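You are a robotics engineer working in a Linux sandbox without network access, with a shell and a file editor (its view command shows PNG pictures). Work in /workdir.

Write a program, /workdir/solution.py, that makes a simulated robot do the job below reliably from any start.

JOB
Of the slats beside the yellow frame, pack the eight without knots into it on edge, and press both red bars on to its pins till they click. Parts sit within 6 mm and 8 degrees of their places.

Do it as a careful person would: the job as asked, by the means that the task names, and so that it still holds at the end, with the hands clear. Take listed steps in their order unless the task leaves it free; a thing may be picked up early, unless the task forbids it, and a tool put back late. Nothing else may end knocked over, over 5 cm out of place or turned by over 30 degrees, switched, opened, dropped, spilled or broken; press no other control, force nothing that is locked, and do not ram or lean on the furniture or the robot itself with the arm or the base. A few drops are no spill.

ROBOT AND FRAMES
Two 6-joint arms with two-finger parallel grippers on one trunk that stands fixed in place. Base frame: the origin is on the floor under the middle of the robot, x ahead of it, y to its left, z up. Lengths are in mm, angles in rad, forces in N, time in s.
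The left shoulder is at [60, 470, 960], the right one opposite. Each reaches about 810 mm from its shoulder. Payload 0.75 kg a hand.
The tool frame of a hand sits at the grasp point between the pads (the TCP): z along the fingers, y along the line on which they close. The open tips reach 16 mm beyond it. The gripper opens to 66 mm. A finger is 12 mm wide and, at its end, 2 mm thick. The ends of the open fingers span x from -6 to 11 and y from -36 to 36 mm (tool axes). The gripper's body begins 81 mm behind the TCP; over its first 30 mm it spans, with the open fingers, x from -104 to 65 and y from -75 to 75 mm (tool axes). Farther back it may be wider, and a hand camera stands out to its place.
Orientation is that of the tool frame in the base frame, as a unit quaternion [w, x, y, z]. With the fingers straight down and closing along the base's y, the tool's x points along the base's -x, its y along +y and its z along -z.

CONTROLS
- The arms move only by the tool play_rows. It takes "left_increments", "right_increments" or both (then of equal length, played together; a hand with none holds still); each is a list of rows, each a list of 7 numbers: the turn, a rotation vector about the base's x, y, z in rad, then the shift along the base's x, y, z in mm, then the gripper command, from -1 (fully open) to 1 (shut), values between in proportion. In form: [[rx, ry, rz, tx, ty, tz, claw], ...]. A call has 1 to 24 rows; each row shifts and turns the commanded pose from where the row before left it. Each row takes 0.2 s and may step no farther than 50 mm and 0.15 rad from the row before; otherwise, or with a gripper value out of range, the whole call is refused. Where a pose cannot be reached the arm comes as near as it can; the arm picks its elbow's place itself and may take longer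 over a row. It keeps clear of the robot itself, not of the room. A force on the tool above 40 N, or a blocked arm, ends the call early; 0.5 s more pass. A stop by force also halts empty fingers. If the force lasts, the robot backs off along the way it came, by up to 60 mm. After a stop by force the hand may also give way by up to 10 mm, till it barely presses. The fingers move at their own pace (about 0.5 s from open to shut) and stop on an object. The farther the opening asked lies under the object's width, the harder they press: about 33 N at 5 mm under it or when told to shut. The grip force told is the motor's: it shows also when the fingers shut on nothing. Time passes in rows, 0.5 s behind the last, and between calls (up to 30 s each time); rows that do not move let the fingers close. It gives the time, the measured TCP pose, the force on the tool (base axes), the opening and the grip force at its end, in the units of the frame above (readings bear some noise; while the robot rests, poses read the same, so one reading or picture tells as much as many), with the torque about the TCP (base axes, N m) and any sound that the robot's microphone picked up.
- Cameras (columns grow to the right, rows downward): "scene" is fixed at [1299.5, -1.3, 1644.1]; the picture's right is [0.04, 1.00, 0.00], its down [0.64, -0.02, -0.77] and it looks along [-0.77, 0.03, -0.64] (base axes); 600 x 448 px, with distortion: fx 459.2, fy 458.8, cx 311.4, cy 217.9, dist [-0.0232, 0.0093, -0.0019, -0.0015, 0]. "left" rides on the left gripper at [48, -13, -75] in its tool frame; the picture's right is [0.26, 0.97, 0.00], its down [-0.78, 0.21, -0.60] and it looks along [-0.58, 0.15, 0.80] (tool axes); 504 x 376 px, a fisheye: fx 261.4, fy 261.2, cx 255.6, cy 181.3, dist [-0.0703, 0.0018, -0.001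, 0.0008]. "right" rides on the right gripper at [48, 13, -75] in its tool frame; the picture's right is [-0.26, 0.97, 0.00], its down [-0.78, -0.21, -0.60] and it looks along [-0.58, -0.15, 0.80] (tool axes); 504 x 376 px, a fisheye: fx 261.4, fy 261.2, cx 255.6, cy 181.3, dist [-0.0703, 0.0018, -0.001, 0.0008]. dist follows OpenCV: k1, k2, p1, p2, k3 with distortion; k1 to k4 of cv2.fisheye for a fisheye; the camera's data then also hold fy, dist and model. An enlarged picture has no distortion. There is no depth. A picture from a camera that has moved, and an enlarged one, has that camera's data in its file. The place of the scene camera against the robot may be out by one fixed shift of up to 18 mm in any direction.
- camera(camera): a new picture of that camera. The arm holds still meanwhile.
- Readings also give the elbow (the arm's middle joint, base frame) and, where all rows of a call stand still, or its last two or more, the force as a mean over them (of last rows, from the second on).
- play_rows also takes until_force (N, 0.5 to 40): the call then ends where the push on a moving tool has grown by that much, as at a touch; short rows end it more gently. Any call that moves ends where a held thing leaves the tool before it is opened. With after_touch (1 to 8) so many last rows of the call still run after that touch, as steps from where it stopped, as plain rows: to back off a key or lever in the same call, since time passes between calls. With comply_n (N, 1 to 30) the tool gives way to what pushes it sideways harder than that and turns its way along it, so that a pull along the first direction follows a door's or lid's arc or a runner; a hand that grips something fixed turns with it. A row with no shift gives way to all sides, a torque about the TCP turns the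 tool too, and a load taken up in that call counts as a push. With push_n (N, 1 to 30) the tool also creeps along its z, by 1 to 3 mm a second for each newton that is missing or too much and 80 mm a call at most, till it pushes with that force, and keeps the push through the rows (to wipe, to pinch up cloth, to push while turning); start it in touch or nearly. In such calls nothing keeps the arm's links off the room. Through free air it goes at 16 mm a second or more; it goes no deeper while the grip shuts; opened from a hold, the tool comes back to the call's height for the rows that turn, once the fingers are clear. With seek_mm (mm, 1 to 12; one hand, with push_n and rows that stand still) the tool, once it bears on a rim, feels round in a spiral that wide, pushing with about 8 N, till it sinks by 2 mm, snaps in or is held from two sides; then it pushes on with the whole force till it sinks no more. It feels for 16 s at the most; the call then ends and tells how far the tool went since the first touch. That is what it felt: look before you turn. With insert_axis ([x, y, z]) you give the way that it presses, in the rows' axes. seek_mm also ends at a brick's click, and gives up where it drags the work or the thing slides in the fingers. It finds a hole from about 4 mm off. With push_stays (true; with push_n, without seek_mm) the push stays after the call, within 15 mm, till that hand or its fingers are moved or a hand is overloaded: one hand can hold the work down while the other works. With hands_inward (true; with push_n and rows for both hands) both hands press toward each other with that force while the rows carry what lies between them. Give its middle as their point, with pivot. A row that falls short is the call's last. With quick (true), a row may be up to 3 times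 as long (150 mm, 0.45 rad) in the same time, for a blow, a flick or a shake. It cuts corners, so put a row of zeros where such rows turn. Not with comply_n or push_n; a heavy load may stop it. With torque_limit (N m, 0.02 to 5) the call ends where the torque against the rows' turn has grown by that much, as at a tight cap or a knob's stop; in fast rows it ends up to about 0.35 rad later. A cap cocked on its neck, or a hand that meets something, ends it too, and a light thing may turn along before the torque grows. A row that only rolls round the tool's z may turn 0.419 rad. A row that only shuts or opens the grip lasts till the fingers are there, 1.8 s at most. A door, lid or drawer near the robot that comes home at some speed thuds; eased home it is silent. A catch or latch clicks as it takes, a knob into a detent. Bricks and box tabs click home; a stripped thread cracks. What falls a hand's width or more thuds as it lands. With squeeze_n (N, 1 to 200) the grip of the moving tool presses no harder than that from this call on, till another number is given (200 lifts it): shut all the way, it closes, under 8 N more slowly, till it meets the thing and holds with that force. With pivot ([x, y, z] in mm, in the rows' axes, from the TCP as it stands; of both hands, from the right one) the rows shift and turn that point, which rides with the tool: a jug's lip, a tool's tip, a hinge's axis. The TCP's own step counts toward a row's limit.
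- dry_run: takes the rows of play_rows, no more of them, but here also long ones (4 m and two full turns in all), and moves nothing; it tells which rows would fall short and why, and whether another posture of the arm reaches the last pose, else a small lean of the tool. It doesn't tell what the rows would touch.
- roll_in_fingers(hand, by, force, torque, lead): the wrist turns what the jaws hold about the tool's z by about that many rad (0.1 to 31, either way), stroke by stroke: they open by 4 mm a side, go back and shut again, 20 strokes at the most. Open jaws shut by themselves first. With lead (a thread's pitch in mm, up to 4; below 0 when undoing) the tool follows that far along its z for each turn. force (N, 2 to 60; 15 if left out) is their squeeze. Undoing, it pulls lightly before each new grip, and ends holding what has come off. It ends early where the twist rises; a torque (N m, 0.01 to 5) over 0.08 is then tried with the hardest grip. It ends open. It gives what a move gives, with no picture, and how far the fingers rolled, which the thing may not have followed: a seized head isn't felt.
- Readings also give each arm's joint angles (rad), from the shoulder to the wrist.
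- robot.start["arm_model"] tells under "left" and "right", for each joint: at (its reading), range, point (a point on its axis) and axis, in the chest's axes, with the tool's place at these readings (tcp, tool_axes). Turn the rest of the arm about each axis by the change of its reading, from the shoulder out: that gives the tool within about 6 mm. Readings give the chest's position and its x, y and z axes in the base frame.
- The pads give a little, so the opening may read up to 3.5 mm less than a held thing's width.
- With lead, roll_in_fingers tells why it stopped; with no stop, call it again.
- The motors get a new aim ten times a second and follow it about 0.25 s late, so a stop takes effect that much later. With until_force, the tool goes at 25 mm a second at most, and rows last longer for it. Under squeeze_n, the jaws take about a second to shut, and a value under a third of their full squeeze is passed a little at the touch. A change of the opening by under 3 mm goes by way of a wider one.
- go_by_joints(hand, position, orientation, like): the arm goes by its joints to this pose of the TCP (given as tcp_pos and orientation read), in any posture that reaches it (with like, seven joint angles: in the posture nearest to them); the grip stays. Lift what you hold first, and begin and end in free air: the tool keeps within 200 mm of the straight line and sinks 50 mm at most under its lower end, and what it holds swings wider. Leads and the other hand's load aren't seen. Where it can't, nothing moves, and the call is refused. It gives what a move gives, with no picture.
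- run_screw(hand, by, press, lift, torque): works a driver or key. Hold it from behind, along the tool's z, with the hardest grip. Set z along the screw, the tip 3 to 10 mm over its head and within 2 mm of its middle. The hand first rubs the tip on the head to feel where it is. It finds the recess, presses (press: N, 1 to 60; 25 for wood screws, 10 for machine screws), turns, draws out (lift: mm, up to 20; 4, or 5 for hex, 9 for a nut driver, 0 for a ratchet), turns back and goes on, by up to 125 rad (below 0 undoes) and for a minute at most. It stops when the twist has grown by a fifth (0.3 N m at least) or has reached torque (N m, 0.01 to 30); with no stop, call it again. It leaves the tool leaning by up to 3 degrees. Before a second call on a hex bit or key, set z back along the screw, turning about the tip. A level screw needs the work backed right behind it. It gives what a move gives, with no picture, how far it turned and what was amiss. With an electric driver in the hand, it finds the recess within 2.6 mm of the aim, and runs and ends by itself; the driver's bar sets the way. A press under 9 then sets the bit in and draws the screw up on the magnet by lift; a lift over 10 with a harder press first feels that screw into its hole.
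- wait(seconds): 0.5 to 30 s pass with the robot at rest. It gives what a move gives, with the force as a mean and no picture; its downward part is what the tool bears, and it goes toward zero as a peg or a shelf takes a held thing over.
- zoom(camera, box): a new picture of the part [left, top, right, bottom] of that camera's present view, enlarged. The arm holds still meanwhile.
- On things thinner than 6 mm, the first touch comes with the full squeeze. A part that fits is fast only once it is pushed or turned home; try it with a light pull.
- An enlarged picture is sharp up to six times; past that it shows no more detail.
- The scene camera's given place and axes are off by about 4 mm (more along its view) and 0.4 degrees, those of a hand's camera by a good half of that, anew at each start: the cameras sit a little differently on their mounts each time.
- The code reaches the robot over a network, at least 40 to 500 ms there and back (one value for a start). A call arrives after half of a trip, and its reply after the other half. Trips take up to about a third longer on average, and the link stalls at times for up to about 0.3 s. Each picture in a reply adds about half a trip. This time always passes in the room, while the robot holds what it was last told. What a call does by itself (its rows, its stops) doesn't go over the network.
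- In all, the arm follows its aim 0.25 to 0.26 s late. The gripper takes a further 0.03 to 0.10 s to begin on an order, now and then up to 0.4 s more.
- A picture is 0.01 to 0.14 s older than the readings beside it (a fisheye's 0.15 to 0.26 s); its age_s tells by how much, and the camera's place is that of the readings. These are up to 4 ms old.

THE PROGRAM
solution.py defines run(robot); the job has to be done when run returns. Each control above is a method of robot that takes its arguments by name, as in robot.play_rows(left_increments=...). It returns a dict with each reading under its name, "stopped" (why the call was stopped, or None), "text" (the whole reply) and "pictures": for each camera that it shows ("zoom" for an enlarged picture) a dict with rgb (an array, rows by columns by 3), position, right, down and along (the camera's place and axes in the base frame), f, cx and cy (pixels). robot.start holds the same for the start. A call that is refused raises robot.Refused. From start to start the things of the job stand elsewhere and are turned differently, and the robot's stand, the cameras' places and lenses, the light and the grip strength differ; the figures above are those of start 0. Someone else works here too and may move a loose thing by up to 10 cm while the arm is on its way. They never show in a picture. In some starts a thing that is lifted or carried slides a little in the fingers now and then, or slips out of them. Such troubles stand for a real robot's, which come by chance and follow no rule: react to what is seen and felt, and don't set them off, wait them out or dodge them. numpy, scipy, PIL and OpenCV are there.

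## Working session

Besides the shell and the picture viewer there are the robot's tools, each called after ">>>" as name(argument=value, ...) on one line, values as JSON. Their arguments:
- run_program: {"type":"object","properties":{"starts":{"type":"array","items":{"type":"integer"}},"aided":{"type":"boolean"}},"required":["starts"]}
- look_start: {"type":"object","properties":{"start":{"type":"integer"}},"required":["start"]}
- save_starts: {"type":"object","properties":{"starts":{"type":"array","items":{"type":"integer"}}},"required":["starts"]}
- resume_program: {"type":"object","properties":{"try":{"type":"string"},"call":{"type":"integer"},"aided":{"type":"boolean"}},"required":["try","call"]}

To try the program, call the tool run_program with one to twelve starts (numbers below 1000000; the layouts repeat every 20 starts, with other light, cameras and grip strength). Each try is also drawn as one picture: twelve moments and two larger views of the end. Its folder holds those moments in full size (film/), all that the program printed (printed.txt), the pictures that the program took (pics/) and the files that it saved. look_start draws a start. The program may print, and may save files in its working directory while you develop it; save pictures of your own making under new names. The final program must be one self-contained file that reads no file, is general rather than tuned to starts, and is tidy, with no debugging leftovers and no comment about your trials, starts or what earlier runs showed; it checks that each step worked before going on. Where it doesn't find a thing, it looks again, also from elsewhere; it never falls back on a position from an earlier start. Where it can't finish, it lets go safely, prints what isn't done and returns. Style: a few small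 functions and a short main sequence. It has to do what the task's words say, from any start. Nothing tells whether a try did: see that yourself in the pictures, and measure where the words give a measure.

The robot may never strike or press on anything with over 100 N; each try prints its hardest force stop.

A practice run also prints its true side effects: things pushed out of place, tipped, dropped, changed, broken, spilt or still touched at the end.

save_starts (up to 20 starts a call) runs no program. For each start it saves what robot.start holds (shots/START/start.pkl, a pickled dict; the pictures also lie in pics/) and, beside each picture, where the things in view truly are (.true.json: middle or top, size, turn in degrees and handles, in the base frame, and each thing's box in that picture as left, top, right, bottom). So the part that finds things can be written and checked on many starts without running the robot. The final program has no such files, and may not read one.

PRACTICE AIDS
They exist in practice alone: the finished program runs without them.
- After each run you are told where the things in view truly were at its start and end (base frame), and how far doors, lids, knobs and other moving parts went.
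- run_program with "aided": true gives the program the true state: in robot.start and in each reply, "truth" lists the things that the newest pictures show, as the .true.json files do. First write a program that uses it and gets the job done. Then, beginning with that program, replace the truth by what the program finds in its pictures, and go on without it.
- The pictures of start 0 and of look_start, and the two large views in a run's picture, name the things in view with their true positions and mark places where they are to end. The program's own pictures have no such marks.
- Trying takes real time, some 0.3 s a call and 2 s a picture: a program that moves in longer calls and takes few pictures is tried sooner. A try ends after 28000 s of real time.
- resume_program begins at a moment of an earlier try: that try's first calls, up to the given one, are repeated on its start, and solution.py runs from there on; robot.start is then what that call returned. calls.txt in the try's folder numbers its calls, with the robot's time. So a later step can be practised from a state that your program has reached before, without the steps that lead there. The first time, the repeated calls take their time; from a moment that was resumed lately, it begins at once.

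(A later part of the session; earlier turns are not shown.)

```bash
cd /workdir && sed -n 1,480p solution.py
```

```text
"""Packs the eight slats without knots into the yellow frame, on edge, and clips both red bars on to its pins.

One arm picks a part up and hands it to the other, which so gets it the right way round and places it. Before each fine
move the outlines of the parts are fitted to the pictures; that corrects both their poses and the arms' readings.
"""
import functools
import itertools

import cv2
import numpy as np
from numpy.linalg import inv, norm
from scipy.linalg import block_diag
from scipy.spatial.transform import Rotation


# ---------------------------------------------------------------- poses (4 x 4 matrices, mm and rad)

def rx(a):
    return np.array([[1, 0, 0], [0, np.cos(a), -np.sin(a)], [0, np.sin(a), np.cos(a)]])


def ry(a):
    return np.array([[np.cos(a), 0, np.sin(a)], [0, 1, 0], [-np.sin(a), 0, np.cos(a)]])


def rz(a):
    return np.array([[np.cos(a), -np.sin(a), 0], [np.sin(a), np.cos(a), 0], [0, 0, 1]])


def pose(position=(0, 0, 0), axes=np.eye(3)):
    T = np.zeros((*np.broadcast_shapes(np.shape(position)[:-1], np.shape(axes)[:-2]), 4, 4))
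    T[..., :3, :3], T[..., :3, 3], T[..., 3, 3] = axes, position, 1
    return T


def apply(T, points):
    return np.asarray(points) @ T[:3, :3].T + T[:3, 3]


def nudged(T, step):
    """T turned about its own origin by step[:3] and shifted by step[3:], both in the outer axes."""
    return pose(T[:3, 3] + step[3:], cv2.Rodrigues(np.array(step[:3], float))[0] @ T[:3, :3])


def shifted(T, shift):
    return pose(shift) @ T


def step_between(A, B):
    return np.r_[Rotation.from_matrix(B[:3, :3] @ A[:3, :3].T).as_rotvec(), B[:3, 3] - A[:3, 3]]


def spread(turn, shift):
    """A covariance for step_between() from standard deviations, one number or three for each half."""
    return np.diag(np.r_[np.broadcast_to(turn, 3), np.broadcast_to(shift, 3)] ** 2.0)


class Trouble(Exception):
    """A step did not work."""


# ---------------------------------------------------------------- the parts

def yellow(rgb):
    return np.clip(((rgb[..., :2].min(-1) - rgb[..., 2]) / (rgb.sum(-1) + 30) - 0.09) / 0.05, 0, 1)


def red(rgb):
    return np.clip(((rgb[..., 0] - rgb[..., 1:].max(-1)) / (rgb.sum(-1) + 30) - 0.14) / 0.08, 0, 1)


def wood(rgb):
    warm = (rgb[..., 0] - rgb[..., 2] + np.clip(rgb[..., 0] - 190, 0, 40)) / (rgb.sum(-1) + 30)
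    return np.clip(warm / 0.03, 0, 1) * np.clip((rgb[..., 0] - 60) / 30, 0, 1) * (1 - yellow(rgb)) * (1 - red(rgb))


class Solid:
    """A part made of boxes, with its colour, the radius of its edges and points along them, at least so many each."""

    def __init__(self, boxes, colour, radius=0, at_least=1):
        self.boxes, self.colour, self.radius = np.sort(np.array(boxes, float), axis=1), colour, radius
        self.size = np.ptp(self.boxes.reshape(-1, 3), axis=0)
        self.corners = np.array([c for box in self.boxes for c in itertools.product(*box.T)])
        rows = []
        for box, axis, u, v in itertools.product(self.boxes, range(3), (0, 1), (0, 1)):
            along, a, b = np.roll(np.eye(3), -axis, axis=0)
            count = max(at_least, int(np.ptp(box @ along) / 3.5))
            for t in (np.arange(count) + 0.5) / count:
                point = (box[0] + t * (box[1] - box[0])) * along + box[u] * a + box[v] * b
                rows.append([point, along, (2 * u - 1) * a + (2 * v - 1) * b])
        self.edges = np.array(rows).transpose(1, 0, 2)

    def hit(self, eye, points, until=np.inf):
        """Which rays from the eye through these points meet the solid (before until, 1 being the point)."""
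        t = (self.boxes[None] - eye) / (points - eye + 1e-9)[:, None, None]
        enter, leave = t.min(2).max(-1), t.max(2).min(-1)
        return ((enter < leave) & (leave > 0) & (enter < until)).any(1)

    def distance(self, points):
        """How near these points come to the solid; below zero where one is inside."""
        beyond = np.maximum(self.boxes[:, 0] - points[:, None], points[:, None] - self.boxes[:, 1])
        return (norm(np.maximum(beyond, 0), axis=-1) + np.minimum(beyond.max(-1), 0)).min()

    def outline(self, eye):
        """Points of the outline as seen from the eye, its direction there and its outward normal."""
        points, along, outward = self.edges
        normal = np.cross(points - eye, along)
        normal *= (np.sign((normal * outward).sum(1)) / (norm(normal, axis=1) + 1e-9))[:, None]
        keep = ~self.hit(eye, points + 1.2 * normal) & self.hit(eye, points - 0.3 * normal)
        return (points + self.radius * (normal - outward))[keep], along[keep], normal[keep]


def block(length, width, height, colour, radius=0):
    half = np.array([length, width, height]) / 2
    return Solid([[-half, half]], colour, radius, at_least=14)


# Slats and bars have their origin in the middle. The frame has it on the table, with x along the packed slats.
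SLAT, BAR = block(220, 50, 15, wood, radius=1), block(164, 24, 16, red)
BED, GAP, POST_TOP, PIN_TOP, PIN_X = 15, 124, 66, 80, 68
FRAME = Solid([box for s in (1, -1) for box in (
    [[s * 56.5, -78, 0], [s * 80, 78, BED]],
    [[-114, s * 38, 0], [114, s * 62, 5]],
    [[s * 114, -62, 0], [s * 117, 62, 29.5]],
    [[58.3, s * 62.2, BED], [77.7, s * 78, POST_TOP]],
    [[-58.3, s * 62.2, BED], [-77.7, s * 78, POST_TOP]])], yellow)
PINS = Solid([[[x - 4, y - 4, POST_TOP], [x + 4, y + 4, PIN_TOP]] for x in (-PIN_X, PIN_X) for y in (-70, 70)], None)
FOOTPRINT = Solid([[[-117, -62, -20], [117, 62, 40]], [[-80, -78, -20], [80, 78, 40]]], None)
ROBOT_BASE = Solid([[[0, -700, 700], [185, 700, 855]]], None)
FOREARM = Solid([[[-42, -42, -330], [42, 42, 42]]], None)


@functools.cache
def hand_shape(opening, fingers_only=False):
    """The room that a hand takes up, in its tool frame: body, camera, block, and the fingers as stepped wedges."""
    boxes = [] if fingers_only else [[[-35, -75, -112], [35, 75, -81]], [[-35, -45, -200], [35, 45, -112]],
                                     [[35, -36, -115], [68, 36, -72]], [[-104, -22, -140], [-35, 22, -98]]]
    for side, back in itertools.product((1, -1), np.arange(0, 90, 10)):
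        wide, inner, outer = min(7 + 0.36 * back, 32), 0.11 * back, min(3 + 0.3 * back, 25)
        boxes.append([[-wide, side * (opening / 2 + inner), 16 - back], [wide, side * (opening / 2 + outer), 6 - back]])
    return Solid(boxes, None)


def clearance(solid, T, other, place):
    """The distance between two solids at these poses."""
    between = inv(place) @ T
    return min(other.distance(apply(between, solid.edges[0][::3])),
               solid.distance(apply(inv(between), other.edges[0][::3])))


def overlaps(solid, T, others):
    """Whether a solid at this pose reaches well into one of the others, given as (solid, pose)."""
    core = apply(T, (solid.edges[0] - 7 * solid.edges[2])[::3] * [0.95, 1, 1])
    return any(other.distance(apply(inv(place), core)) < 0 for other, place in others)


def same_spot(A, B):
    return norm(A[:3, 3] - B[:3, 3]) < 12


def shapes(parts):
    return [(part.solid, part.place()) for part in parts]


class Part:
    """A solid with its pose and the doubt in it: in the room, or in the frame of what holds it."""

    def __init__(self, solid, T, doubt, holder=None):
        self.solid, self.pose, self.doubt, self.holder, self.knots = solid, T, doubt, holder, 0

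    def place(self, trial={}):
        T = nudged(self.pose, trial[self]) if self in trial else self.pose
        return self.holder.place(trial) @ T if self.holder else T

    def corners(self):
        return apply(self.place(), self.solid.corners)

    def correct(self, step):
        self.pose = nudged(self.pose, step)

    def drift(self):
        """The doubt that is added before each look: a part slides between the pads or on what bears it."""
        if self.holder and not isinstance(self.holder, Part):
            return spread([0.002, 0.04, 0.002], [2, 0.1, 2])
        return spread([0.0005, 0.0005, 0.02], [2, 2, 0.1])

# ---------------------------------------------------------------- pictures

CONTRAST = np.array([[0.15, 0.15, 0.15], [0.6, 0, -0.6], [0.35, -0.7, 0.35]]).T


def white_balance(picture):
    """Gains that take a strong colour cast out. The dark parts of a picture are mostly the robot, which is grey."""
    rgb = picture["rgb"][picture["rgb"].max(-1) > 15].astype(float)
    dark = rgb[rgb.sum(1) < np.percentile(rgb.sum(1), 25)]
    cast = np.log(dark.mean(0) / dark.mean())
    return np.exp(np.clip(cast, -0.04, 0.08) - cast)


class View:
    """A picture with its camera's data."""

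    def __init__(self, picture, gains=1):
        self.data, self.rgb = picture, np.minimum(picture["rgb"] * gains, 255).astype(np.float32)
        axes = np.array([picture["right"], picture["down"], picture["along"]], float).T
        self.pose = pose(picture["position"], Rotation.from_matrix(axes).as_matrix())

    def pixels(self, points):
        """Where points, given in the camera's frame, show."""
        d, k = self.data, self.data.get("dist")
        if d.get("model") == "fisheye":
            r = norm(points[..., :2], axis=-1, keepdims=True) + 1e-9
            t = np.arctan2(r, points[..., 2:])
            xy = points[..., :2] / r * t * np.polyval([*k[::-1], 1], t * t)
        else:
            xy = points[..., :2] / np.maximum(points[..., 2:], 1)
            if k is not None:
                q = np.minimum((xy * xy).sum(-1, keepdims=True), 2)
                xy = xy * (1 + k[0] * q + k[1] * q * q + 2 * (xy @ [k[3], k[2]])[..., None]) + q * [k[3], k[2]]
        return xy * [d["f"], d.get("fy", d["f"])] + [d["cx"], d["cy"]]

    def project(self, points):
        return self.pixels(apply(inv(self.pose), points))

    def colours(self, uv):
        uv = uv.astype(np.float32)
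        return cv2.remap(self.rgb, uv[..., 0], uv[..., 1], cv2.INTER_LINEAR)

    def shows(self, uv, margin=0):
        return ((uv > margin) & (uv < np.array(self.rgb.shape[1::-1]) - 1 - margin)).all(-1)

    def off_centre(self, points):
        uv = self.project(points)
        return np.where(self.shows(uv), norm(uv / self.rgb.shape[1::-1] - 0.5, axis=-1), np.inf)


def in_sight(eye, points, hidden_by, until=1):
    """Which points none of these solids, given as (solid, pose), hides from the eye."""
    free = np.ones(len(points), bool)
    for solid, place in hidden_by:
        free &= ~solid.hit(apply(inv(place), eye), apply(inv(place), points), until)
    return free


def match_outline(view, solid, T, reach, hidden_by):
    """Looks for the outline of a solid, expected at T in the camera's frame, up to reach pixels to both sides.

    Gives the outline's points that are in sight, the picture's normals there and the edge found for each (or nan).
    """
    eye = inv(T)[:3, 3]
    points, along, normal = solid.outline(eye)
    uv = view.pixels(apply(T, points))
    keep = view.shows(uv, 4)
    keep &= in_sight(eye, points + 2 * normal, hidden_by) & in_sight(eye, points - 2 * normal, hidden_by)
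    points, along, normal, uv = points[keep], along[keep], normal[keep], uv[keep]
    if not len(points):
        return points, uv, uv
    tangent = view.pixels(apply(T, points + along)) - uv
    tangent /= norm(tangent, axis=1, keepdims=True) + 1e-9
    across = tangent[:, ::-1] * [1, -1]
    across *= np.sign(((view.pixels(apply(T, points + normal)) - uv) * across).sum(1, keepdims=True))
    steps = np.arange(-reach - 3, reach + 3.1, 0.5)
    line = uv[:, None] + steps[:, None] * across[:, None]
    rgb = sum(view.colours(line + s * tangent[:, None]) for s in (-1.5, 0, 1.5)) / 3
    slope = norm((rgb[:, 8:-4] - rgb[:, 4:-8]) @ CONTRAST, axis=-1)
    inside, outside = solid.colour(rgb[:, :-12]), solid.colour(rgb[:, 12:])
    peak = (slope >= np.roll(slope, 1, 1)) & (slope >= np.roll(slope, -1, 1))
    valid = (rgb[:, 12:].max(-1) > 8) & peak
    backed = ~in_sight(eye, points - 1.5 * normal, [one for one in hidden_by if one[0].colour is solid.colour], np.inf)
    strength = np.minimum(slope, np.where(backed, 8, 40)[:, None]) * (1 - 0.6 * np.abs(outside - backed[:, None]))
    score = valid * strength * inside * np.exp(-0.5 * (steps[6:-6] / reach) ** 2)
    row, best = np.arange(len(uv)), score[:, 1:-1].argmax(1) + 1
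    a, b, c = (slope[row, best + i] for i in (-1, 0, 1))
    offset = steps[6:-6][best] + 0.25 * np.clip((c - a) / (2 * b - a - c + 1e-6), -1, 1)
    offset[score[row, best] < 2] = np.nan
    clear = view.colours(uv[None] - 2 * across[None])[0].max(-1) > 60
    keep = clear | np.isfinite(offset)
    return points[keep], across[keep], (uv + offset[:, None] * across)[keep]


def fit(sights, expected, covariance, reach):
    """Finds the unknowns x that lay the outlines of solids on the edges in pictures.

    A sight is (view, solid, place, hidden_by): place(x) is the solid's pose in the camera's frame, hidden_by lists
    (solid, pose in the first one's frame). Gives x, its covariance and, for each sight, the outline's points in
    sight and which of them lie on an edge.
    """
    x, prior = expected, inv(covariance)
    probes = np.diag(np.sqrt(np.diag(covariance))) * 0.01
    for reach in np.geomspace(reach, 2.5, int(3 + 2.5 * np.log(reach / 2.5))):
        rows, found = [], []
        for view, solid, place, hidden_by in sights:
            points, across, edge = match_outline(view, solid, place(x), reach, hidden_by)
            errors = [((edge - view.pixels(apply(place(x + p), points))) * across).sum(1) for p in (0, *probes)]
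            rows.append(np.c_[errors[0], (errors[0] - errors[1:]).T / np.diag(probes)])
            found.append((points, np.abs(errors[0]) < 1.3))
        rows = np.vstack(rows)
        rows = rows[np.isfinite(rows[:, 0])]
        error, jacobian, dx = rows[:, 0], rows[:, 1:], 0 * x
        for _ in range(6):
            weight = 1 / (1 + ((error - jacobian @ dx) / (reach / 5)) ** 2) / (1 + reach / 2) ** 2
            information = jacobian.T @ (jacobian * weight[:, None]) + prior
            dx = np.linalg.solve(information, jacobian.T @ (weight * error) - prior @ (x - expected))
        x = x + dx
    return x, inv(information), found


def at_ends(solid, found):
    """Which points of the outline at a solid's two ends lie on edges."""
    return np.concatenate([on_edge[np.abs(points[:, 0]) > solid.size[0] / 2 - 1.5] for points, on_edge in found])


def borne_out(solid, found, strictly):
    """Whether enough of a solid's outline lies on edges; strictly, also in each picture and at its ends."""
    on_edge = np.concatenate([some for _, some in found])
    groups = [on_edge, at_ends(solid, found), *(some for _, some in found)]
    enough = [group.sum() > 0.45 * len(group) - 6 for group in groups]
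    return len(on_edge) > 40 and all(enough) if strictly else enough[0]


def locate(views, solid, T, covariance, reach, hidden_by):
    """The pose of a solid near T, and the share of its outline that was found in the picture that shows it worst.

    The first picture is the scene camera's. A second is from a hand, whose pose may be a little off.
    """
    def sight(index, view):
        def place(x):
            return inv(nudged(view.pose, x[6 * index:][:6]) if index else view.pose) @ nudged(T, x[:6])
        return view, solid, place, [(other, inv(T) @ where) for other, where in hidden_by]

    covariance = block_diag(covariance, *[spread(0.005, 2.5)] * (len(views) - 1))
    x, _, found = fit([sight(*one) for one in enumerate(views)], np.zeros(len(covariance)), covariance, reach)
    share = min((on_edge.sum() + 3) / (len(on_edge) + 3) for _, on_edge in found)
    return nudged(T, x[:6]), share * min(1, len(found[-1][1]) / (0.35 * solid.size[0]))


def locate_twice(views, solid, T, *how):
    """Locates a block by its whole outline and, as its sides may be dark, by its upper face. Gives poses and shares."""
    face, axis = solid.boxes[0].copy(), np.abs(T[2, :3]).argmax()
    face[:, axis] = np.sign(T[2, axis]) * face[1, axis] * np.array([0.98, 1])
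    return zip(*(locate(views, shape, T, *how) for shape in (solid, Solid([face], solid.colour))))


# ---------------------------------------------------------------- top views

def top_view(views, origin, shape, cell):
    """The level plane through origin, x down the rows and y along them, each cell from the view that centres it."""
    grid = origin + cell * np.dstack([*np.indices(shape), np.zeros(shape)])
    off = np.array([view.off_centre(grid) for view in views])
    images = [view.colours(view.project(grid)) for view in views]
    return np.choose(off.argmin(0)[..., None], images) * np.isfinite(off.min(0))[..., None]


def rectangles(image, colour, length, width):
    """Yields (score, row, column, angle) for places where a rectangle of this colour and size (cells) has edges."""
    height, across = image.shape[:2]
    side = int(np.hypot(height, across))
    layers = np.dstack([cv2.GaussianBlur(image, (0, 0), 0.7) @ CONTRAST, colour(image)]).astype(np.float32)
    best, angles = np.zeros((height, across), np.float32), np.zeros((height, across))
    for angle in np.arange(-90, 90, 1.5):
        turn = cv2.getRotationMatrix2D((across / 2, height / 2), -angle, 1)
        turn[:, 2] += (side - across) / 2, (side - height) / 2
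        turned = cv2.warpAffine(layers, turn, (side, side))
        along, over = (np.minimum(sum(np.abs(cv2.Sobel(turned[..., i], -1, *d, scale=0.25)) for i in range(3)), 25)
                       for d in ((1, 0), (0, 1)))
        sides, ends = cv2.blur(along, (2, length)), cv2.blur(over, (width, 2))
        edges = np.abs(np.roll(sides, width // 2, 1) * np.roll(sides, -(width // 2), 1)) ** 0.5 \
            + np.abs(np.roll(ends, length // 2, 0) * np.roll(ends, -(length // 2), 0)) ** 0.5
        inner = (width - 6, length - 6)
        score = (edges - 3 * cv2.blur(along, inner)) * np.clip(cv2.blur(turned[..., 3], inner) * 2.5 - 1.5, 0, 1)
        score = cv2.warpAffine(score, turn, (across, height), flags=cv2.WARP_INVERSE_MAP | cv2.INTER_LINEAR)
        angles[score > best] = np.radians(angle)
        best = np.maximum(best, score)
    while best.max() > 5:
        row, column = np.unravel_index(best.argmax(), best.shape)
        angle = angles[row, column]
        yield best[row, column], row, column, angle
        box = cv2.boxPoints(((float(column), float(row)), (1.6 * width, 1.6 * length), -np.degrees(angle)))
        cv2.fillConvexPoly(best, box.astype(np.int32), 0)


def guesses(views, corner, shape, solid, roll=0):
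    """Yields (score, pose) for where the solid seems to rest, rolled by this angle, on the plane through corner."""
    length, width, height = np.abs(rx(roll)) @ solid.size
    image = top_view(views, corner + [0, 0, height], shape, 2)
    for score, row, column, angle in rectangles(image, solid.colour, int(length / 2), int(width / 2)):
        yield score, pose(corner + [2 * row, 2 * column, height / 2], rz(angle) @ rx(roll))


def stray_guesses(views, solid, spot):
    """Yields poses in which a part may lie near the spot: flat, tilted or on edge, on the table or higher up."""
    for view, height, roll in itertools.product(views, (0, BED, POST_TOP), (0, np.pi / 2)):
        for score, T in itertools.islice(guesses([view], spot + [-190, -190, height], (200, 190), solid, roll), 4):
            for tilt in (0, 0.4, -0.4)[:3 if height == 0 and not roll else 1] if score > 12 else ():
                yield shifted(T, [0, 0, 20 * abs(tilt)]) @ pose(axes=rx(tilt))


def find_strays(views, solid, starts, table, hidden_by):
    """Yields (merit, part) for what both pictures show near these poses; tilt and height count against a part."""
    for start in starts:
        poses, shares = locate_twice(views, solid, start, spread([0.06, 0.06, 0.05], [5, 5, 6]), 10, hidden_by)
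        for T, share in zip(poses, shares):
            if np.mean(shares) > 0.7 + (T[2, 3] - table) / 1000 and apply(T, solid.corners)[:, 2].min() > table - 5:
                tilt = np.arccos(min(1, np.abs(T[2, :3]).max()))
                yield share - 0.2 * tilt, Part(solid, T, spread([0.1, 0.1, 0.02], 3))


def look_alike(view, one, other):
    """Whether two parts of a kind cover the same place in a picture."""
    ends, others = (view.project(apply(part.pose, [[-80, 0, 0], [80, 0, 0]])) for part in (one, other))
    apart = min(norm(ends - others, axis=1).max(), norm(ends - others[::-1], axis=1).max())
    return one.solid is other.solid and apart < 0.1 * norm(ends[1] - ends[0])


def knottiness(view, T, hidden_by):
    """How much darker than the wood all round it the darkest spot on a slat's upper face is."""
    grid = apply(T, np.dstack([*np.meshgrid(np.arange(-107, 108), np.arange(-22, 23)), np.full((45, 215), 7.5)]))
    green = cv2.blur(view.colours(view.project(grid))[..., 1], (5, 5))
    free = in_sight(view.pose[:3, 3], grid.reshape(-1, 3), hidden_by).reshape(green.shape)
    inner = cv2.erode(np.pad(free[1:-1, 1:-1], 1).astype(np.uint8), np.ones((1, 7))) > 0
    around = np.where(inner, 255, green)
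    for _ in range(45):
        around = np.maximum(green, cv2.erode(around, np.ones((3, 3))))
    return ((around - green) / (around + 1)).max()


def find_frame(view, table, inside):
    """The frame's rough pose in a whole picture of the scene camera: where its outline has yellow inside only."""
    origin, cell = np.array([150, -500, table + 10]), 4
    mask = yellow(top_view([view], origin, (150, 250), cell))
    row, column = np.unravel_index(cv2.blur(mask, (45, 55), borderType=cv2.BORDER_CONSTANT).argmax(), mask.shape)
    centre = origin + [cell * row, cell * column, -10]
    shifts = np.array(list(itertools.product(range(-100, 101, 4), range(-60, 61, 4), [0])))[:, None]
    options = []
    for angle in np.radians(np.arange(-90, 90, 4)):
        T = pose(centre, rz(angle))
        eye = apply(inv(T), view.pose[:3, 3])
        points, _, normal = FRAME.outline(eye)
        some = np.flatnonzero(in_sight(eye, points - 3 * normal, inside))[::3]
        inner, outer = (yellow(view.colours(view.project(apply(T, (points + beside * normal)[some]) + shifts)))
                        for beside in (-3, 4))
        score = (inner - outer).mean(1)
        options.append((score.max(), angle, *shifts[score.argmax(), 0]))
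    _, angle, *shift = max(options)
    return pose(centre + shift, rz(angle))


# ---------------------------------------------------------------- an arm

DOWN = np.diag([-1.0, 1, -1])
LIMITS = np.array([[-2.9, -1.75, 0.48, -2.4, 0.2, -3.02], [2.9, 1.2, 2.9, 2.4, 2.17, 3.02]])
SLACK = np.array([0.0015, 0.004, 0.005, 0.005, 0.006, 0.005])
HAND_CORNERS = hand_shape(66).corners


class Arm:
    """An arm with six joints. It knows how far its joints trail their aims and how wrong their readings are.

    Its errors are six offsets of the joints, six of the shoulder's pose and six of the camera's pose on the hand.
    """

    def __init__(self, robot, hand):
        self.robot, self.hand, self.side = robot, hand, 1 if hand == "left" else -1
        model = robot.start["arm_model"][hand]
        shoulder, elbow, wrist = np.array(model["point"])[[1, 3, 5]]
        self.shoulder = pose(shoulder + robot.start["chest position"])
        self.links = norm([elbow - shoulder, wrist - elbow, model["tcp"] - wrist], axis=1)
        self.bend = np.arccos((elbow - shoulder)[2] / self.links[0]) * np.sign((elbow - shoulder)[0]) - model["at"][1]
        self.clicked = False
        self.read(robot.start)
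        self.mount = inv(self.shoulder @ self.forward(self.q)) @ View(robot.start["pictures"][hand]).pose
        self.errors = np.zeros(18)
        self.doubt = block_diag(spread(0.025, 0.025), spread(0.007, 12), spread(0.005, 2.5))
        self.calibration = self.errors, self.doubt
        self.lags = np.array([[3.5, 19, 14.6, 4, 3.9, 2.7], [-3.5, 3.2, 0.4, -3, -2.9, -6.3]]) / 1000
        self.aim, self.rising, self.opening, self.load = None, np.zeros(6, bool), 66, None

    def forward(self, q):
        """The tool's pose in the shoulder's frame."""
        waist, forearm = rz(-self.side * q[0]), ry(q[1] + q[2])
```

```bash
cd /workdir && sed -n 480,900p solution.py
```

```text
        waist, forearm = rz(-self.side * q[0]), ry(q[1] + q[2])
        axes = waist @ forearm @ rz(-self.side * q[3]) @ ry(q[4]) @ rz(-self.side * q[5])
        wrist = waist @ (self.links[0] * ry(q[1] + self.bend)[:, 2] + self.links[1] * forearm[:, 2])
        return pose(wrist + self.links[2] * axes[:, 2], axes)

    def inverse(self, T):
        """The joints for poses in the shoulder's frame; out of reach, the arm is all but stretched toward them."""
        upper, lower, tool = self.links
        x, y, z = np.moveaxis(T[..., :3, 3] - tool * T[..., :3, 2], -1, 0)
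        elbow = np.arccos(np.clip((x * x + y * y + z * z - upper ** 2 - lower ** 2) / (2 * upper * lower), -1, 0.97))
        waist = np.arctan2(y, x)
        lift = np.arctan2(np.hypot(x, y), z) - np.arctan2(lower * np.sin(elbow), upper + lower * np.cos(elbow))
        forearm = Rotation.from_euler("ZY", np.stack([waist, lift + elbow], -1).reshape(-1, 2)).as_matrix()
        wrist = forearm.reshape(*x.shape, 3, 3).swapaxes(-1, -2) @ T[..., :3, :3]
        twist, roll = np.arctan2(wrist[..., 1, 2], wrist[..., 0, 2]), np.arctan2(wrist[..., 2, 1], -wrist[..., 2, 0])
        return np.stack([-self.side * waist, lift - self.bend, elbow + self.bend, -self.side * twist,
                         np.arccos(np.clip(wrist[..., 2, 2], -1, 1)), -self.side * roll], -1)

    def read(self, reply):
        """Takes in a reply and gives its reason for a stop. The tool's position refines the coarse joint angles."""
        q = np.delete(reply[self.hand + "_joint angles"], 2)
        tip = self.forward(q)[:3, 3]
        levers = np.array([self.forward(q + step)[:3, 3] - tip for step in 1e-4 * np.eye(6)]).T / 1e-4
        self.q = q + np.linalg.pinv(levers) @ (reply[self.hand + "_tcp_pos"] - self.shoulder[:3, 3] - tip)
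        self.width = reply[self.hand + "_grip_width"]
        self.clicked |= any(line.startswith("heard") and ("snap" in line or "click" in line)
                            for line in reply.get("text", "").splitlines())
        return reply.get("stopped")

    def place(self, trial={}):
        """Where the tool truly is."""
        errors = self.errors + trial.get(self, 0)
        return nudged(self.shoulder, errors[6:12]) @ self.forward(self.q + errors[:6])

    def camera(self, trial={}):
        return self.place(trial) @ nudged(self.mount, (self.errors + trial.get(self, 0))[12:])

    def shapes(self, own_view):
        """What of the arm can hide things from a camera, as (solid, pose); from its own camera, only the fingers."""
        forearm = pose(apply(self.place(), [0, 0, -self.links[2]]), rz(-self.side * self.q[0]) @ ry(self.q[1:3].sum()))
        return [(hand_shape(round(self.width), own_view), self.place()), (FOREARM, forearm)]

    def correct(self, step):
        self.errors = self.errors + step

    def drift(self):
        return block_diag(spread(0.002, 0.003), spread(0, 0.7), spread(0, 0))

    def joints_for(self, T):
        return self.inverse(inv(nudged(self.shoulder, self.errors[6:12])) @ np.asarray(T)) - self.errors[:6]

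    def strain(self, T):
        """How awkward poses are for the arm: about 0 when they are easy, 1 at a limit, and far more beyond it."""
        q = self.joints_for(T)
        margin = np.minimum(q - LIMITS[0], LIMITS[1] - q)
        return (np.exp(-np.maximum(margin, 0) / [0.2, 0.2, 0.2, 0.2, 0.2, 0.05]) + 100 * (margin < 0)).sum(-1)

    def play(self, rows, **options):
        """Plays rows of turn and shift, and gives the reason why they were stopped, if they were."""
        for first in range(0, len(rows), 24):
            some = [[*map(float, row), 1 - self.opening / 33] for row in rows[first:first + 24]]
            stopped = self.read(self.robot.play_rows(**{self.hand + "_increments": some}, **options))
            if stopped:
                self.aim = None
                return stopped

    def check(self, stopped):
        if self.load and (self.width < 6 or "left the tool" in (stopped or "")):
            self.unload()
            raise Trouble(f"a part slipped out of the {self.hand} hand")
        if stopped:
            raise Trouble(f"the {self.hand} arm was stopped: {stopped}")

    def take_aim(self):
        """Sends the arm to where it is, so that its commanded pose is known."""
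        q, T = self.q, self.shoulder @ self.forward(self.q)
        turn = np.roll(Rotation.from_matrix(T[:3, :3]).as_quat(), 1)
        self.check(self.read(self.robot.go_by_joints(hand=self.hand, position=T[:3, 3].tolist(),
                                                     orientation=turn.tolist(), like=np.insert(q, 2, 0).tolist())))
        self.aim = q

    def follow(self, path):
        """Goes through these joint angles, aiming beyond them by what each joint trails."""
        if self.aim is None:
            self.take_aim()
        rows, at = [], self.q
        for q in path:
            moves = np.abs(q - at) > 0.0005
            self.rising, at = np.where(moves, q > at, self.rising), np.where(moves, q, at)
            lag = np.where(self.rising, self.lags[1], self.lags[0])
            lag[1] += np.sin(q[1] + self.bend) * (0.0047 if self.rising[1] else 0.0247)
            aim = np.where(moves, q - lag, self.aim)
            step = step_between(self.forward(self.aim), self.forward(aim))
            parts = int(max(norm(step[:3]) / 0.145, norm(step[3:]) / 48)) + 1
            rows += [step / parts] * parts
            self.aim = aim
        self.check(self.play(rows + [np.zeros(6)]))

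    def line(self, A, B, pace):
        """The joints along the straight way from pose A to pose B, at about pace mm a row."""
        step = step_between(A, B)
        length = norm(step * [200, 200, 200, 1, 1, 1])
        return self.joints_for([nudged(A, share * step) for share in eased(length / pace)])

    def move(self, T, pace=8):
        if self.strain(T) > 100:
            raise Trouble(f"the {self.hand} arm does not reach")
        self.follow(self.line(self.place(), T, pace))

    def learn(self, goal, start):
        """Adjusts the lags of the joints that have made a longer move through free air."""
        far = np.abs(goal - start) > 0.015
        self.lags[self.rising.astype(int), range(6)] += 0.3 * far * np.clip(self.q - goal, -0.006, 0.006)

    def settle(self, T, slack=1.0, pace=8):
        """Moves to a pose, and corrects the joints that have stuck short of it."""
        start, goal, beyond = self.q, self.joints_for(T), 0
        self.move(T, pace)
        self.learn(goal, start)
        for _ in range(4):
            miss = goal - self.q
            wrong = np.abs(miss) > slack * SLACK
            if not wrong.any():
                break
            beyond = wrong * ((miss > 0) == self.rising) * (beyond + 0.7 * miss)
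            self.follow([np.where(wrong, goal + beyond, self.q)])

    def raised(self, T, level):
        """T, lifted if need be so that neither the hand nor its load is below this level."""
        corners = [HAND_CORNERS] + ([apply(self.load.pose, self.load.solid.corners)] if self.load else [])
        return shifted(T, [0, 0, max(0, level - apply(T, np.vstack(corners))[:, 2].min())])

    def travel(self, T, level):
        """Goes straight up to the level, across without sinking below it, and straight down to T.

        On the way across, the joints of the wrist turn evenly and the others keep the load on a straight line.
        """
        if self.strain(T) > 100:
            raise Trouble(f"the {self.hand} arm does not reach")
        A, B = self.raised(self.place(), level), self.raised(T, level)
        start, goal = self.joints_for([A, B])
        middle, across = self.load.pose[:3, 3] if self.load else np.zeros(3), []
        for share in eased(max(norm((goal - start)[:3]) / 0.055, norm((goal - start)[3:]) / 0.09)):
            q, spot = start + share * (goal - start), apply(A + share * (B - A), middle)
            for _ in range(12):
                P = nudged(self.shoulder, self.errors[6:12]) @ self.forward(q + self.errors[:6])
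                q[:3] += 0.7 * (self.joints_for(self.raised(shifted(P, spot - apply(P, middle)), level)) - q)[:3]
            across.append(q)
        self.follow([*self.line(self.place(), A, 20), *across, *self.line(B, T, 20)])
        self.learn(self.joints_for(T), start)

    def press(self, force, shift=(0, 0, 0), **options):
        """Presses straight down with this force, while it shifts by so much."""
        self.play([np.r_[0, 0, 0, shift] / 8] * 8, push_n=force, insert_axis=[0, 0, -1], **options)
        self.aim = None

    def withdraw(self):
        """Lifts a load straight up or draws the empty hand back, wherever it is aimed."""
        way = [0, 0, 1] if self.load else -self.place()[:3, 2]
        self.play([np.r_[0, 0, 0, way] * 8] * 7)
        self.aim = None

    def unload(self):
        """Notes that the hand is empty. What it held is taken to be where it was last."""
        if self.load and self.load.holder is self:
            self.load.pose, self.load.holder = self.load.place(), None
        self.load = None

    def open(self, opening):
        self.unload()
        self.opening = opening
        self.play([np.zeros(6)])

    def shut(self, width):
        self.opening = 0
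        self.play([np.zeros(6)] * 2)
        if not width - 5 < self.width < width + 2:
            raise Trouble(f"the {self.hand} hand shut to {self.width:.0f} mm, not {width:.0f}")

    def take(self, part, grip):
        """Shuts the fingers on a part; grip is the tool's pose in the part's frame."""
        self.shut(span(part.solid, grip))
        self.load, self.taken_at, part.holder, part.pose = part, self.place(), self, inv(grip)
        part.doubt = spread([0.01, 0.03, 0.01], [2, 0.5, 2])


def eased(count):
    """Shares from 0 to 1 for a move of about so many rows that starts and ends gently."""
    t = np.linspace(0, 1, int(count) + 2 + (count > 1))[1:]
    return t * t * (3 - 2 * t)


# ---------------------------------------------------------------- what is where

KNOTTY = 0.2


class Look:
    """Pictures of some parts, from some hands and enlarged from the scene camera, and the unknowns that they show."""

    def __init__(self, bench, arms, parts):
        self.bench, self.parts = bench, parts
        self.eyes = [(bench.picture(arm.hand), arm) for arm in arms]
        self.eyes.append((bench.zoom(np.vstack([part.corners() for part in parts])), None))
        things = list(dict.fromkeys([*parts, *arms, *(part.holder for part in parts if part.holder)]))
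        stops = np.cumsum([len(thing.doubt) for thing in things])
        self.unknowns = {thing: slice(stop - len(thing.doubt), stop) for thing, stop in zip(things, stops)}

    def sight(self, part, view, arm):
        def place(x):
            trial = {thing: x[index] for thing, index in self.unknowns.items()}
            return inv(arm.camera(trial) if arm else view.pose) @ part.place(trial)

        others = shapes({*self.bench.built, *self.parts} - {part})
        others += [shape for one in self.bench.arms for shape in one.shapes(own_view=one is arm)]
        return view, part.solid, place, [(solid, inv(part.place()) @ T) for solid, T in others]

    def attempt(self, reach, slide=0, widen=1):
        """Fits the unknowns, with the first part slid along itself by so much, or with all drift widened.

        Gives a merit, the corrections and their covariance. The merit is 0 unless the parts are borne out; else it
        tells how well the first one's ends match.
        """
        first, count = self.parts[0], len(self.eyes)
        doubt = block_diag(*(thing.doubt + widen ** 2 * thing.drift() for thing in self.unknowns))
        sights = [self.sight(part, *eye) for part in self.parts for eye in self.eyes]
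        expected = np.pad(slide * first.pose[:3, 0], (3, len(doubt) - 6))
        x, covariance, found = fit(sights, expected, doubt, reach * widen)
        holds = all(borne_out(part.solid, found[i * count:][:count], i == 0) for i, part in enumerate(self.parts))
        ends = at_ends(first.solid, found[:count])
        return holds * ((ends.sum() + 3) / (len(ends) + 3) - abs(slide) / 140), x, covariance


class Bench:
    """The arms and the parts, all in the frame of the scene camera's data."""

    def __init__(self, robot):
        self.robot, self.arms = robot, [Arm(robot, "left"), Arm(robot, "right")]
        self.scene = View(robot.start["pictures"]["scene"])
        self.gains = {camera: white_balance(picture) for camera, picture in robot.start["pictures"].items()}
        self.table, self.row, self.placer, self.helper = 800, None, None, None
        self.frame, self.pack, self.current, self.surveyed = None, None, None, False
        self.loose, self.packed, self.clipped, self.rejects = [], [], [], []

    @property
    def level(self):
        """The height above which things are carried."""
        return 15 + max([self.table + PIN_TOP] + [part.corners()[:, 2].max() for part in self.loose])

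    @property
    def built(self):
        """The frame and what is in and on it."""
        return [part for part in (self.frame, self.pack, *self.clipped) if part]

    @property
    def face(self):
        """The y, in the frame, of the pack's face. The pack grows from the far side toward the placer."""
        return self.placer.side * (15 * len(self.packed) - GAP / 2)

    def is_raised(self, part):
        return part.pose[2, 3] > self.table + 12

    def to_do(self):
        """The kind of part that goes into the frame next, and how many of it are still needed."""
        return (SLAT, 8 - len(self.packed)) if len(self.packed) < 8 else (BAR, 2 - len(self.clipped))

    def usable(self):
        solid, count = self.to_do()
        return [part for part in self.loose if part.solid is solid and part.knots < KNOTTY][:count]

    def set_packed(self, slats):
        """Notes which slats stand in the frame; together they are one solid."""
        boxes = [apply(slat.pose, SLAT.boxes[0]) for slat in slats]
        self.packed = slats
        self.pack = Part(Solid(boxes, wood, SLAT.radius), np.eye(4), spread(0.001, 0.3), self.frame) if slats else None

    def miss(self, part, place):
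        """How far a part's corners are at most from this place in the frame, along each of the frame's axes."""
        return np.abs(apply(inv(self.frame.pose), part.corners()) - apply(place, part.solid.corners)).max(0)

    def picture(self, camera):
        return View(self.robot.camera(camera=camera)["pictures"][camera], self.gains[camera])

    def zoom(self, points):
        uv, size = self.scene.project(points), self.scene.rgb.shape[1::-1]
        box = np.clip([uv.min(0) - 8, uv.max(0) + 8], 0, size).astype(int)
        return View(self.robot.zoom(camera="scene", box=box.ravel().tolist())["pictures"]["zoom"], self.gains["scene"])

    def park(self, arm):
        """Takes a hand aside. One that holds something stays near where it took it, but not over the frame."""
        def cost(T):
            nearness = 200 - norm((T @ arm.load.pose - self.frame.pose)[:2, 3])
            return arm.strain(T) + 0.002 * norm(T - arm.taken_at) + 0.02 * max(0, nearness)

        spot = pose([240, arm.side * 400, self.table + 230], DOWN)
        if arm.load:
            spots = [arm.raised(shifted(arm.taken_at, [0, y, 0]), self.level) for y in range(-300, 301, 20)]
            spot = min(spots, key=cost)
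        arm.travel(spot, self.level)

    def find_frame(self):
        """Finds the frame anew, and with it the height of the table."""
        inside = [(part.solid, part.pose) for part in self.built[1:]]
        rough = find_frame(self.picture("scene"), self.table, inside)
        view = self.zoom(apply(rough, 1.2 * FRAME.corners))
        doubt = spread([0.005, 0.005, 0.1], [20, 20, 1 if self.frame else 20])
        T, share = locate([view], FRAME, rough, doubt, 14, [(solid, rough @ place) for solid, place in inside])
        if share < 0.45:
            raise Trouble("the frame is not found")
        self.frame = self.frame or Part(FRAME, T, None)
        self.frame.pose, self.frame.doubt, self.table = T, spread(0.003, 1), T[2, 3]

    def knots(self, view, solid, T):
        """How knotty a part is. A slat that had knots at first keeps them, though they may be covered now."""
        if solid is not SLAT or T[2, 3] > self.table + 18:
            return 0
        seen = knottiness(view, T, [*shapes(self.built + self.loose), (PINS, self.frame.pose)])
        return max([seen] + [one.knots for one in self.rejects if same_spot(one.pose, T)])

    def take_stock(self, views, strays, flat):
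        """Lists the loose parts: the best of these strays, and those of the guesses for flat ones that hold true."""
        def view_of(T):
            return min(views, key=lambda view: view.off_centre(T[:3, 3]))

        self.loose = []
        for _, part in sorted(strays, key=lambda stray: -stray[0]):
            if not (overlaps(part.solid, part.pose, shapes(self.built + self.loose))
                    or any(look_alike(self.scene, part, other) for other in self.loose)):
                part.knots = self.knots(view_of(part.pose), part.solid, part.pose)
                self.loose.append(part)
        for solid, guess in flat:
            known, view = shapes(self.built + self.loose), view_of(guess)
            poses, shares = locate_twice([view], solid, guess, spread([0.002, 0.002, 0.05], [5, 5, 1]), 6, known)
            part = Part(solid, poses[np.argmax(shares)], spread([0.003, 0.003, 0.01], [1, 1, 2]))
            part.knots = self.knots(view, solid, part.pose)
            if np.mean(shares) > (0.4 if part.knots > KNOTTY else 0.72):
                if not overlaps(solid, part.pose, [*known, (FOOTPRINT, self.frame.pose)]):
                    self.loose.append(part)

    def search(self, solid, y):
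        """Gives (merit, part) for what a hand's camera and the scene camera both show near y, however it lies."""
        arm, spot = max(self.arms, key=lambda arm: arm.side * y), np.array([self.row, y, self.table])
        posts = [pose(spot, rx(-arm.side * tilt)) @ pose([-130, 0, 260], DOWN) for tilt in (0, 0.15, 0.3, 0.45, 0.6)]
        arm.opening = 66
        arm.travel(next((T for T in posts if arm.strain(T) < 1), posts[-1]), self.level + 40)
        views = [self.zoom(spot + list(itertools.product((-170, 200), (-170, 170), (0, 90)))), self.picture(arm.hand)]
        views[1].pose, hidden_by = arm.camera(), [*shapes(self.built), (hand_shape(66, True), arm.place())]
        self.park(arm)
        starts = [*stray_guesses(views, solid, spot), *([self.current.place()] if self.current else [])]
        return find_strays(views, solid, starts, self.table, hidden_by)

    def find_loose(self, in_doubt):
        """Finds the slats and bars. In doubt, and while some are missing, it searches from where the last one was."""
        centre = self.frame.pose[:3, 3] * [1, 0, 1]
        views = [self.zoom(centre + [[x, y + dy, 15] for x in (-260, 180) for dy in (-150, 150)])
                 for y in range(-650, 651, 260)]
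        flat = [(solid, T) for solid in (SLAT, BAR)
                for _, T in guesses(views, centre + [-300, -800, 0], (280, 800), solid)]
        self.row = self.row or np.median([T[0, 3] for _, T in flat[:8]] + [centre[0]])
        flat = [(solid, T) for solid, T in flat if -120 < T[0, 3] - self.row < 220]
        unmoved = [part for part in self.loose + self.rejects if not (part is self.current or self.is_raised(part))]
        strays, lost, (solid, count) = [], self.current.place()[1, 3] if self.current else 0, self.to_do()
        self.take_stock(views, strays, flat)
        for y in lost + np.array(sorted(range(-1300, 1301, 130), key=abs)):
            missing = len(self.usable()) < count and not any(map(self.is_raised, self.usable()))
            if abs(y) < 700 and (in_doubt or missing):
                strays += [(merit, next((one for one in unmoved if same_spot(one.pose, part.pose)), part))
                           for merit, part in self.search(solid, y)]
                self.take_stock(views, strays, flat)
                in_doubt = False
        if not self.current:
            self.rejects = [part for part in self.loose if part.knots > KNOTTY]

    def survey(self, failures):
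        """Takes the hands aside and finds the parts. The more failures in a row, the less is taken on trust."""
        for arm in sorted(self.arms, key=lambda arm: bool(arm.load)):
            if failures > 2:
                arm.errors, arm.doubt = arm.calibration
            self.park(arm)
        self.find_frame()
        if not self.placer:
            for arm in self.arms:
                self.calibrate(arm)
            self.helper, self.placer = sorted(self.arms, key=lambda arm: arm.side * self.frame.pose[1, 3])
        if not any(arm.load for arm in self.arms):
            self.find_loose(in_doubt=failures > 1)
            self.surveyed = True

    def look(self, arms, parts, reach=16):
        """Corrects the parts' poses and the arms' errors from new pictures, which have to bear the parts out."""
        look = Look(self, arms, parts)
        best = look.attempt(reach)
        if best[0] < 0.82:
            best = max(best, look.attempt(reach, slide=7), look.attempt(reach, slide=-7), key=lambda one: one[0])
        merit, x, covariance = best if best[0] else look.attempt(reach, widen=2.5)
        if not merit:
            raise Trouble("a part is not where it was expected")
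        for thing, index in look.unknowns.items():
            thing.correct(x[index])
            thing.doubt = covariance[index, index]

    def calibrate(self, arm):
        """Looks at the frame with the hand turned in different ways, which shows the arm's errors."""
        middle = self.frame.pose[:3, 3]
        way = middle - arm.shoulder[:3, 3]
        toward = rz(np.arctan2(way[1], way[0]))
        for short, lean, roll, reach in (170, 0.1, 0, 50), (130, 0.5, 1.3, 25), (60, 0.6, 2.5, 25):
            axes = toward @ ry(-lean) @ rz(-arm.side * roll) @ DOWN
            spots = [pose(middle + toward @ [-short - more, 0, 125], axes) for more in range(0, 300, 20)]
            arm.travel(next((T for T in spots if arm.strain(T) < 1), spots[-1]), self.level)
            self.look([arm], [self.frame], reach)
        arm.calibration = arm.errors, arm.doubt
        self.park(arm)


# ---------------------------------------------------------------- choosing grips and poses

FACE, EDGE, HALF_TURN = rx(np.pi), rx(np.pi / 2), pose(axes=rz(np.pi))
LEANS = np.radians(np.arange(0, 46, 5))
```

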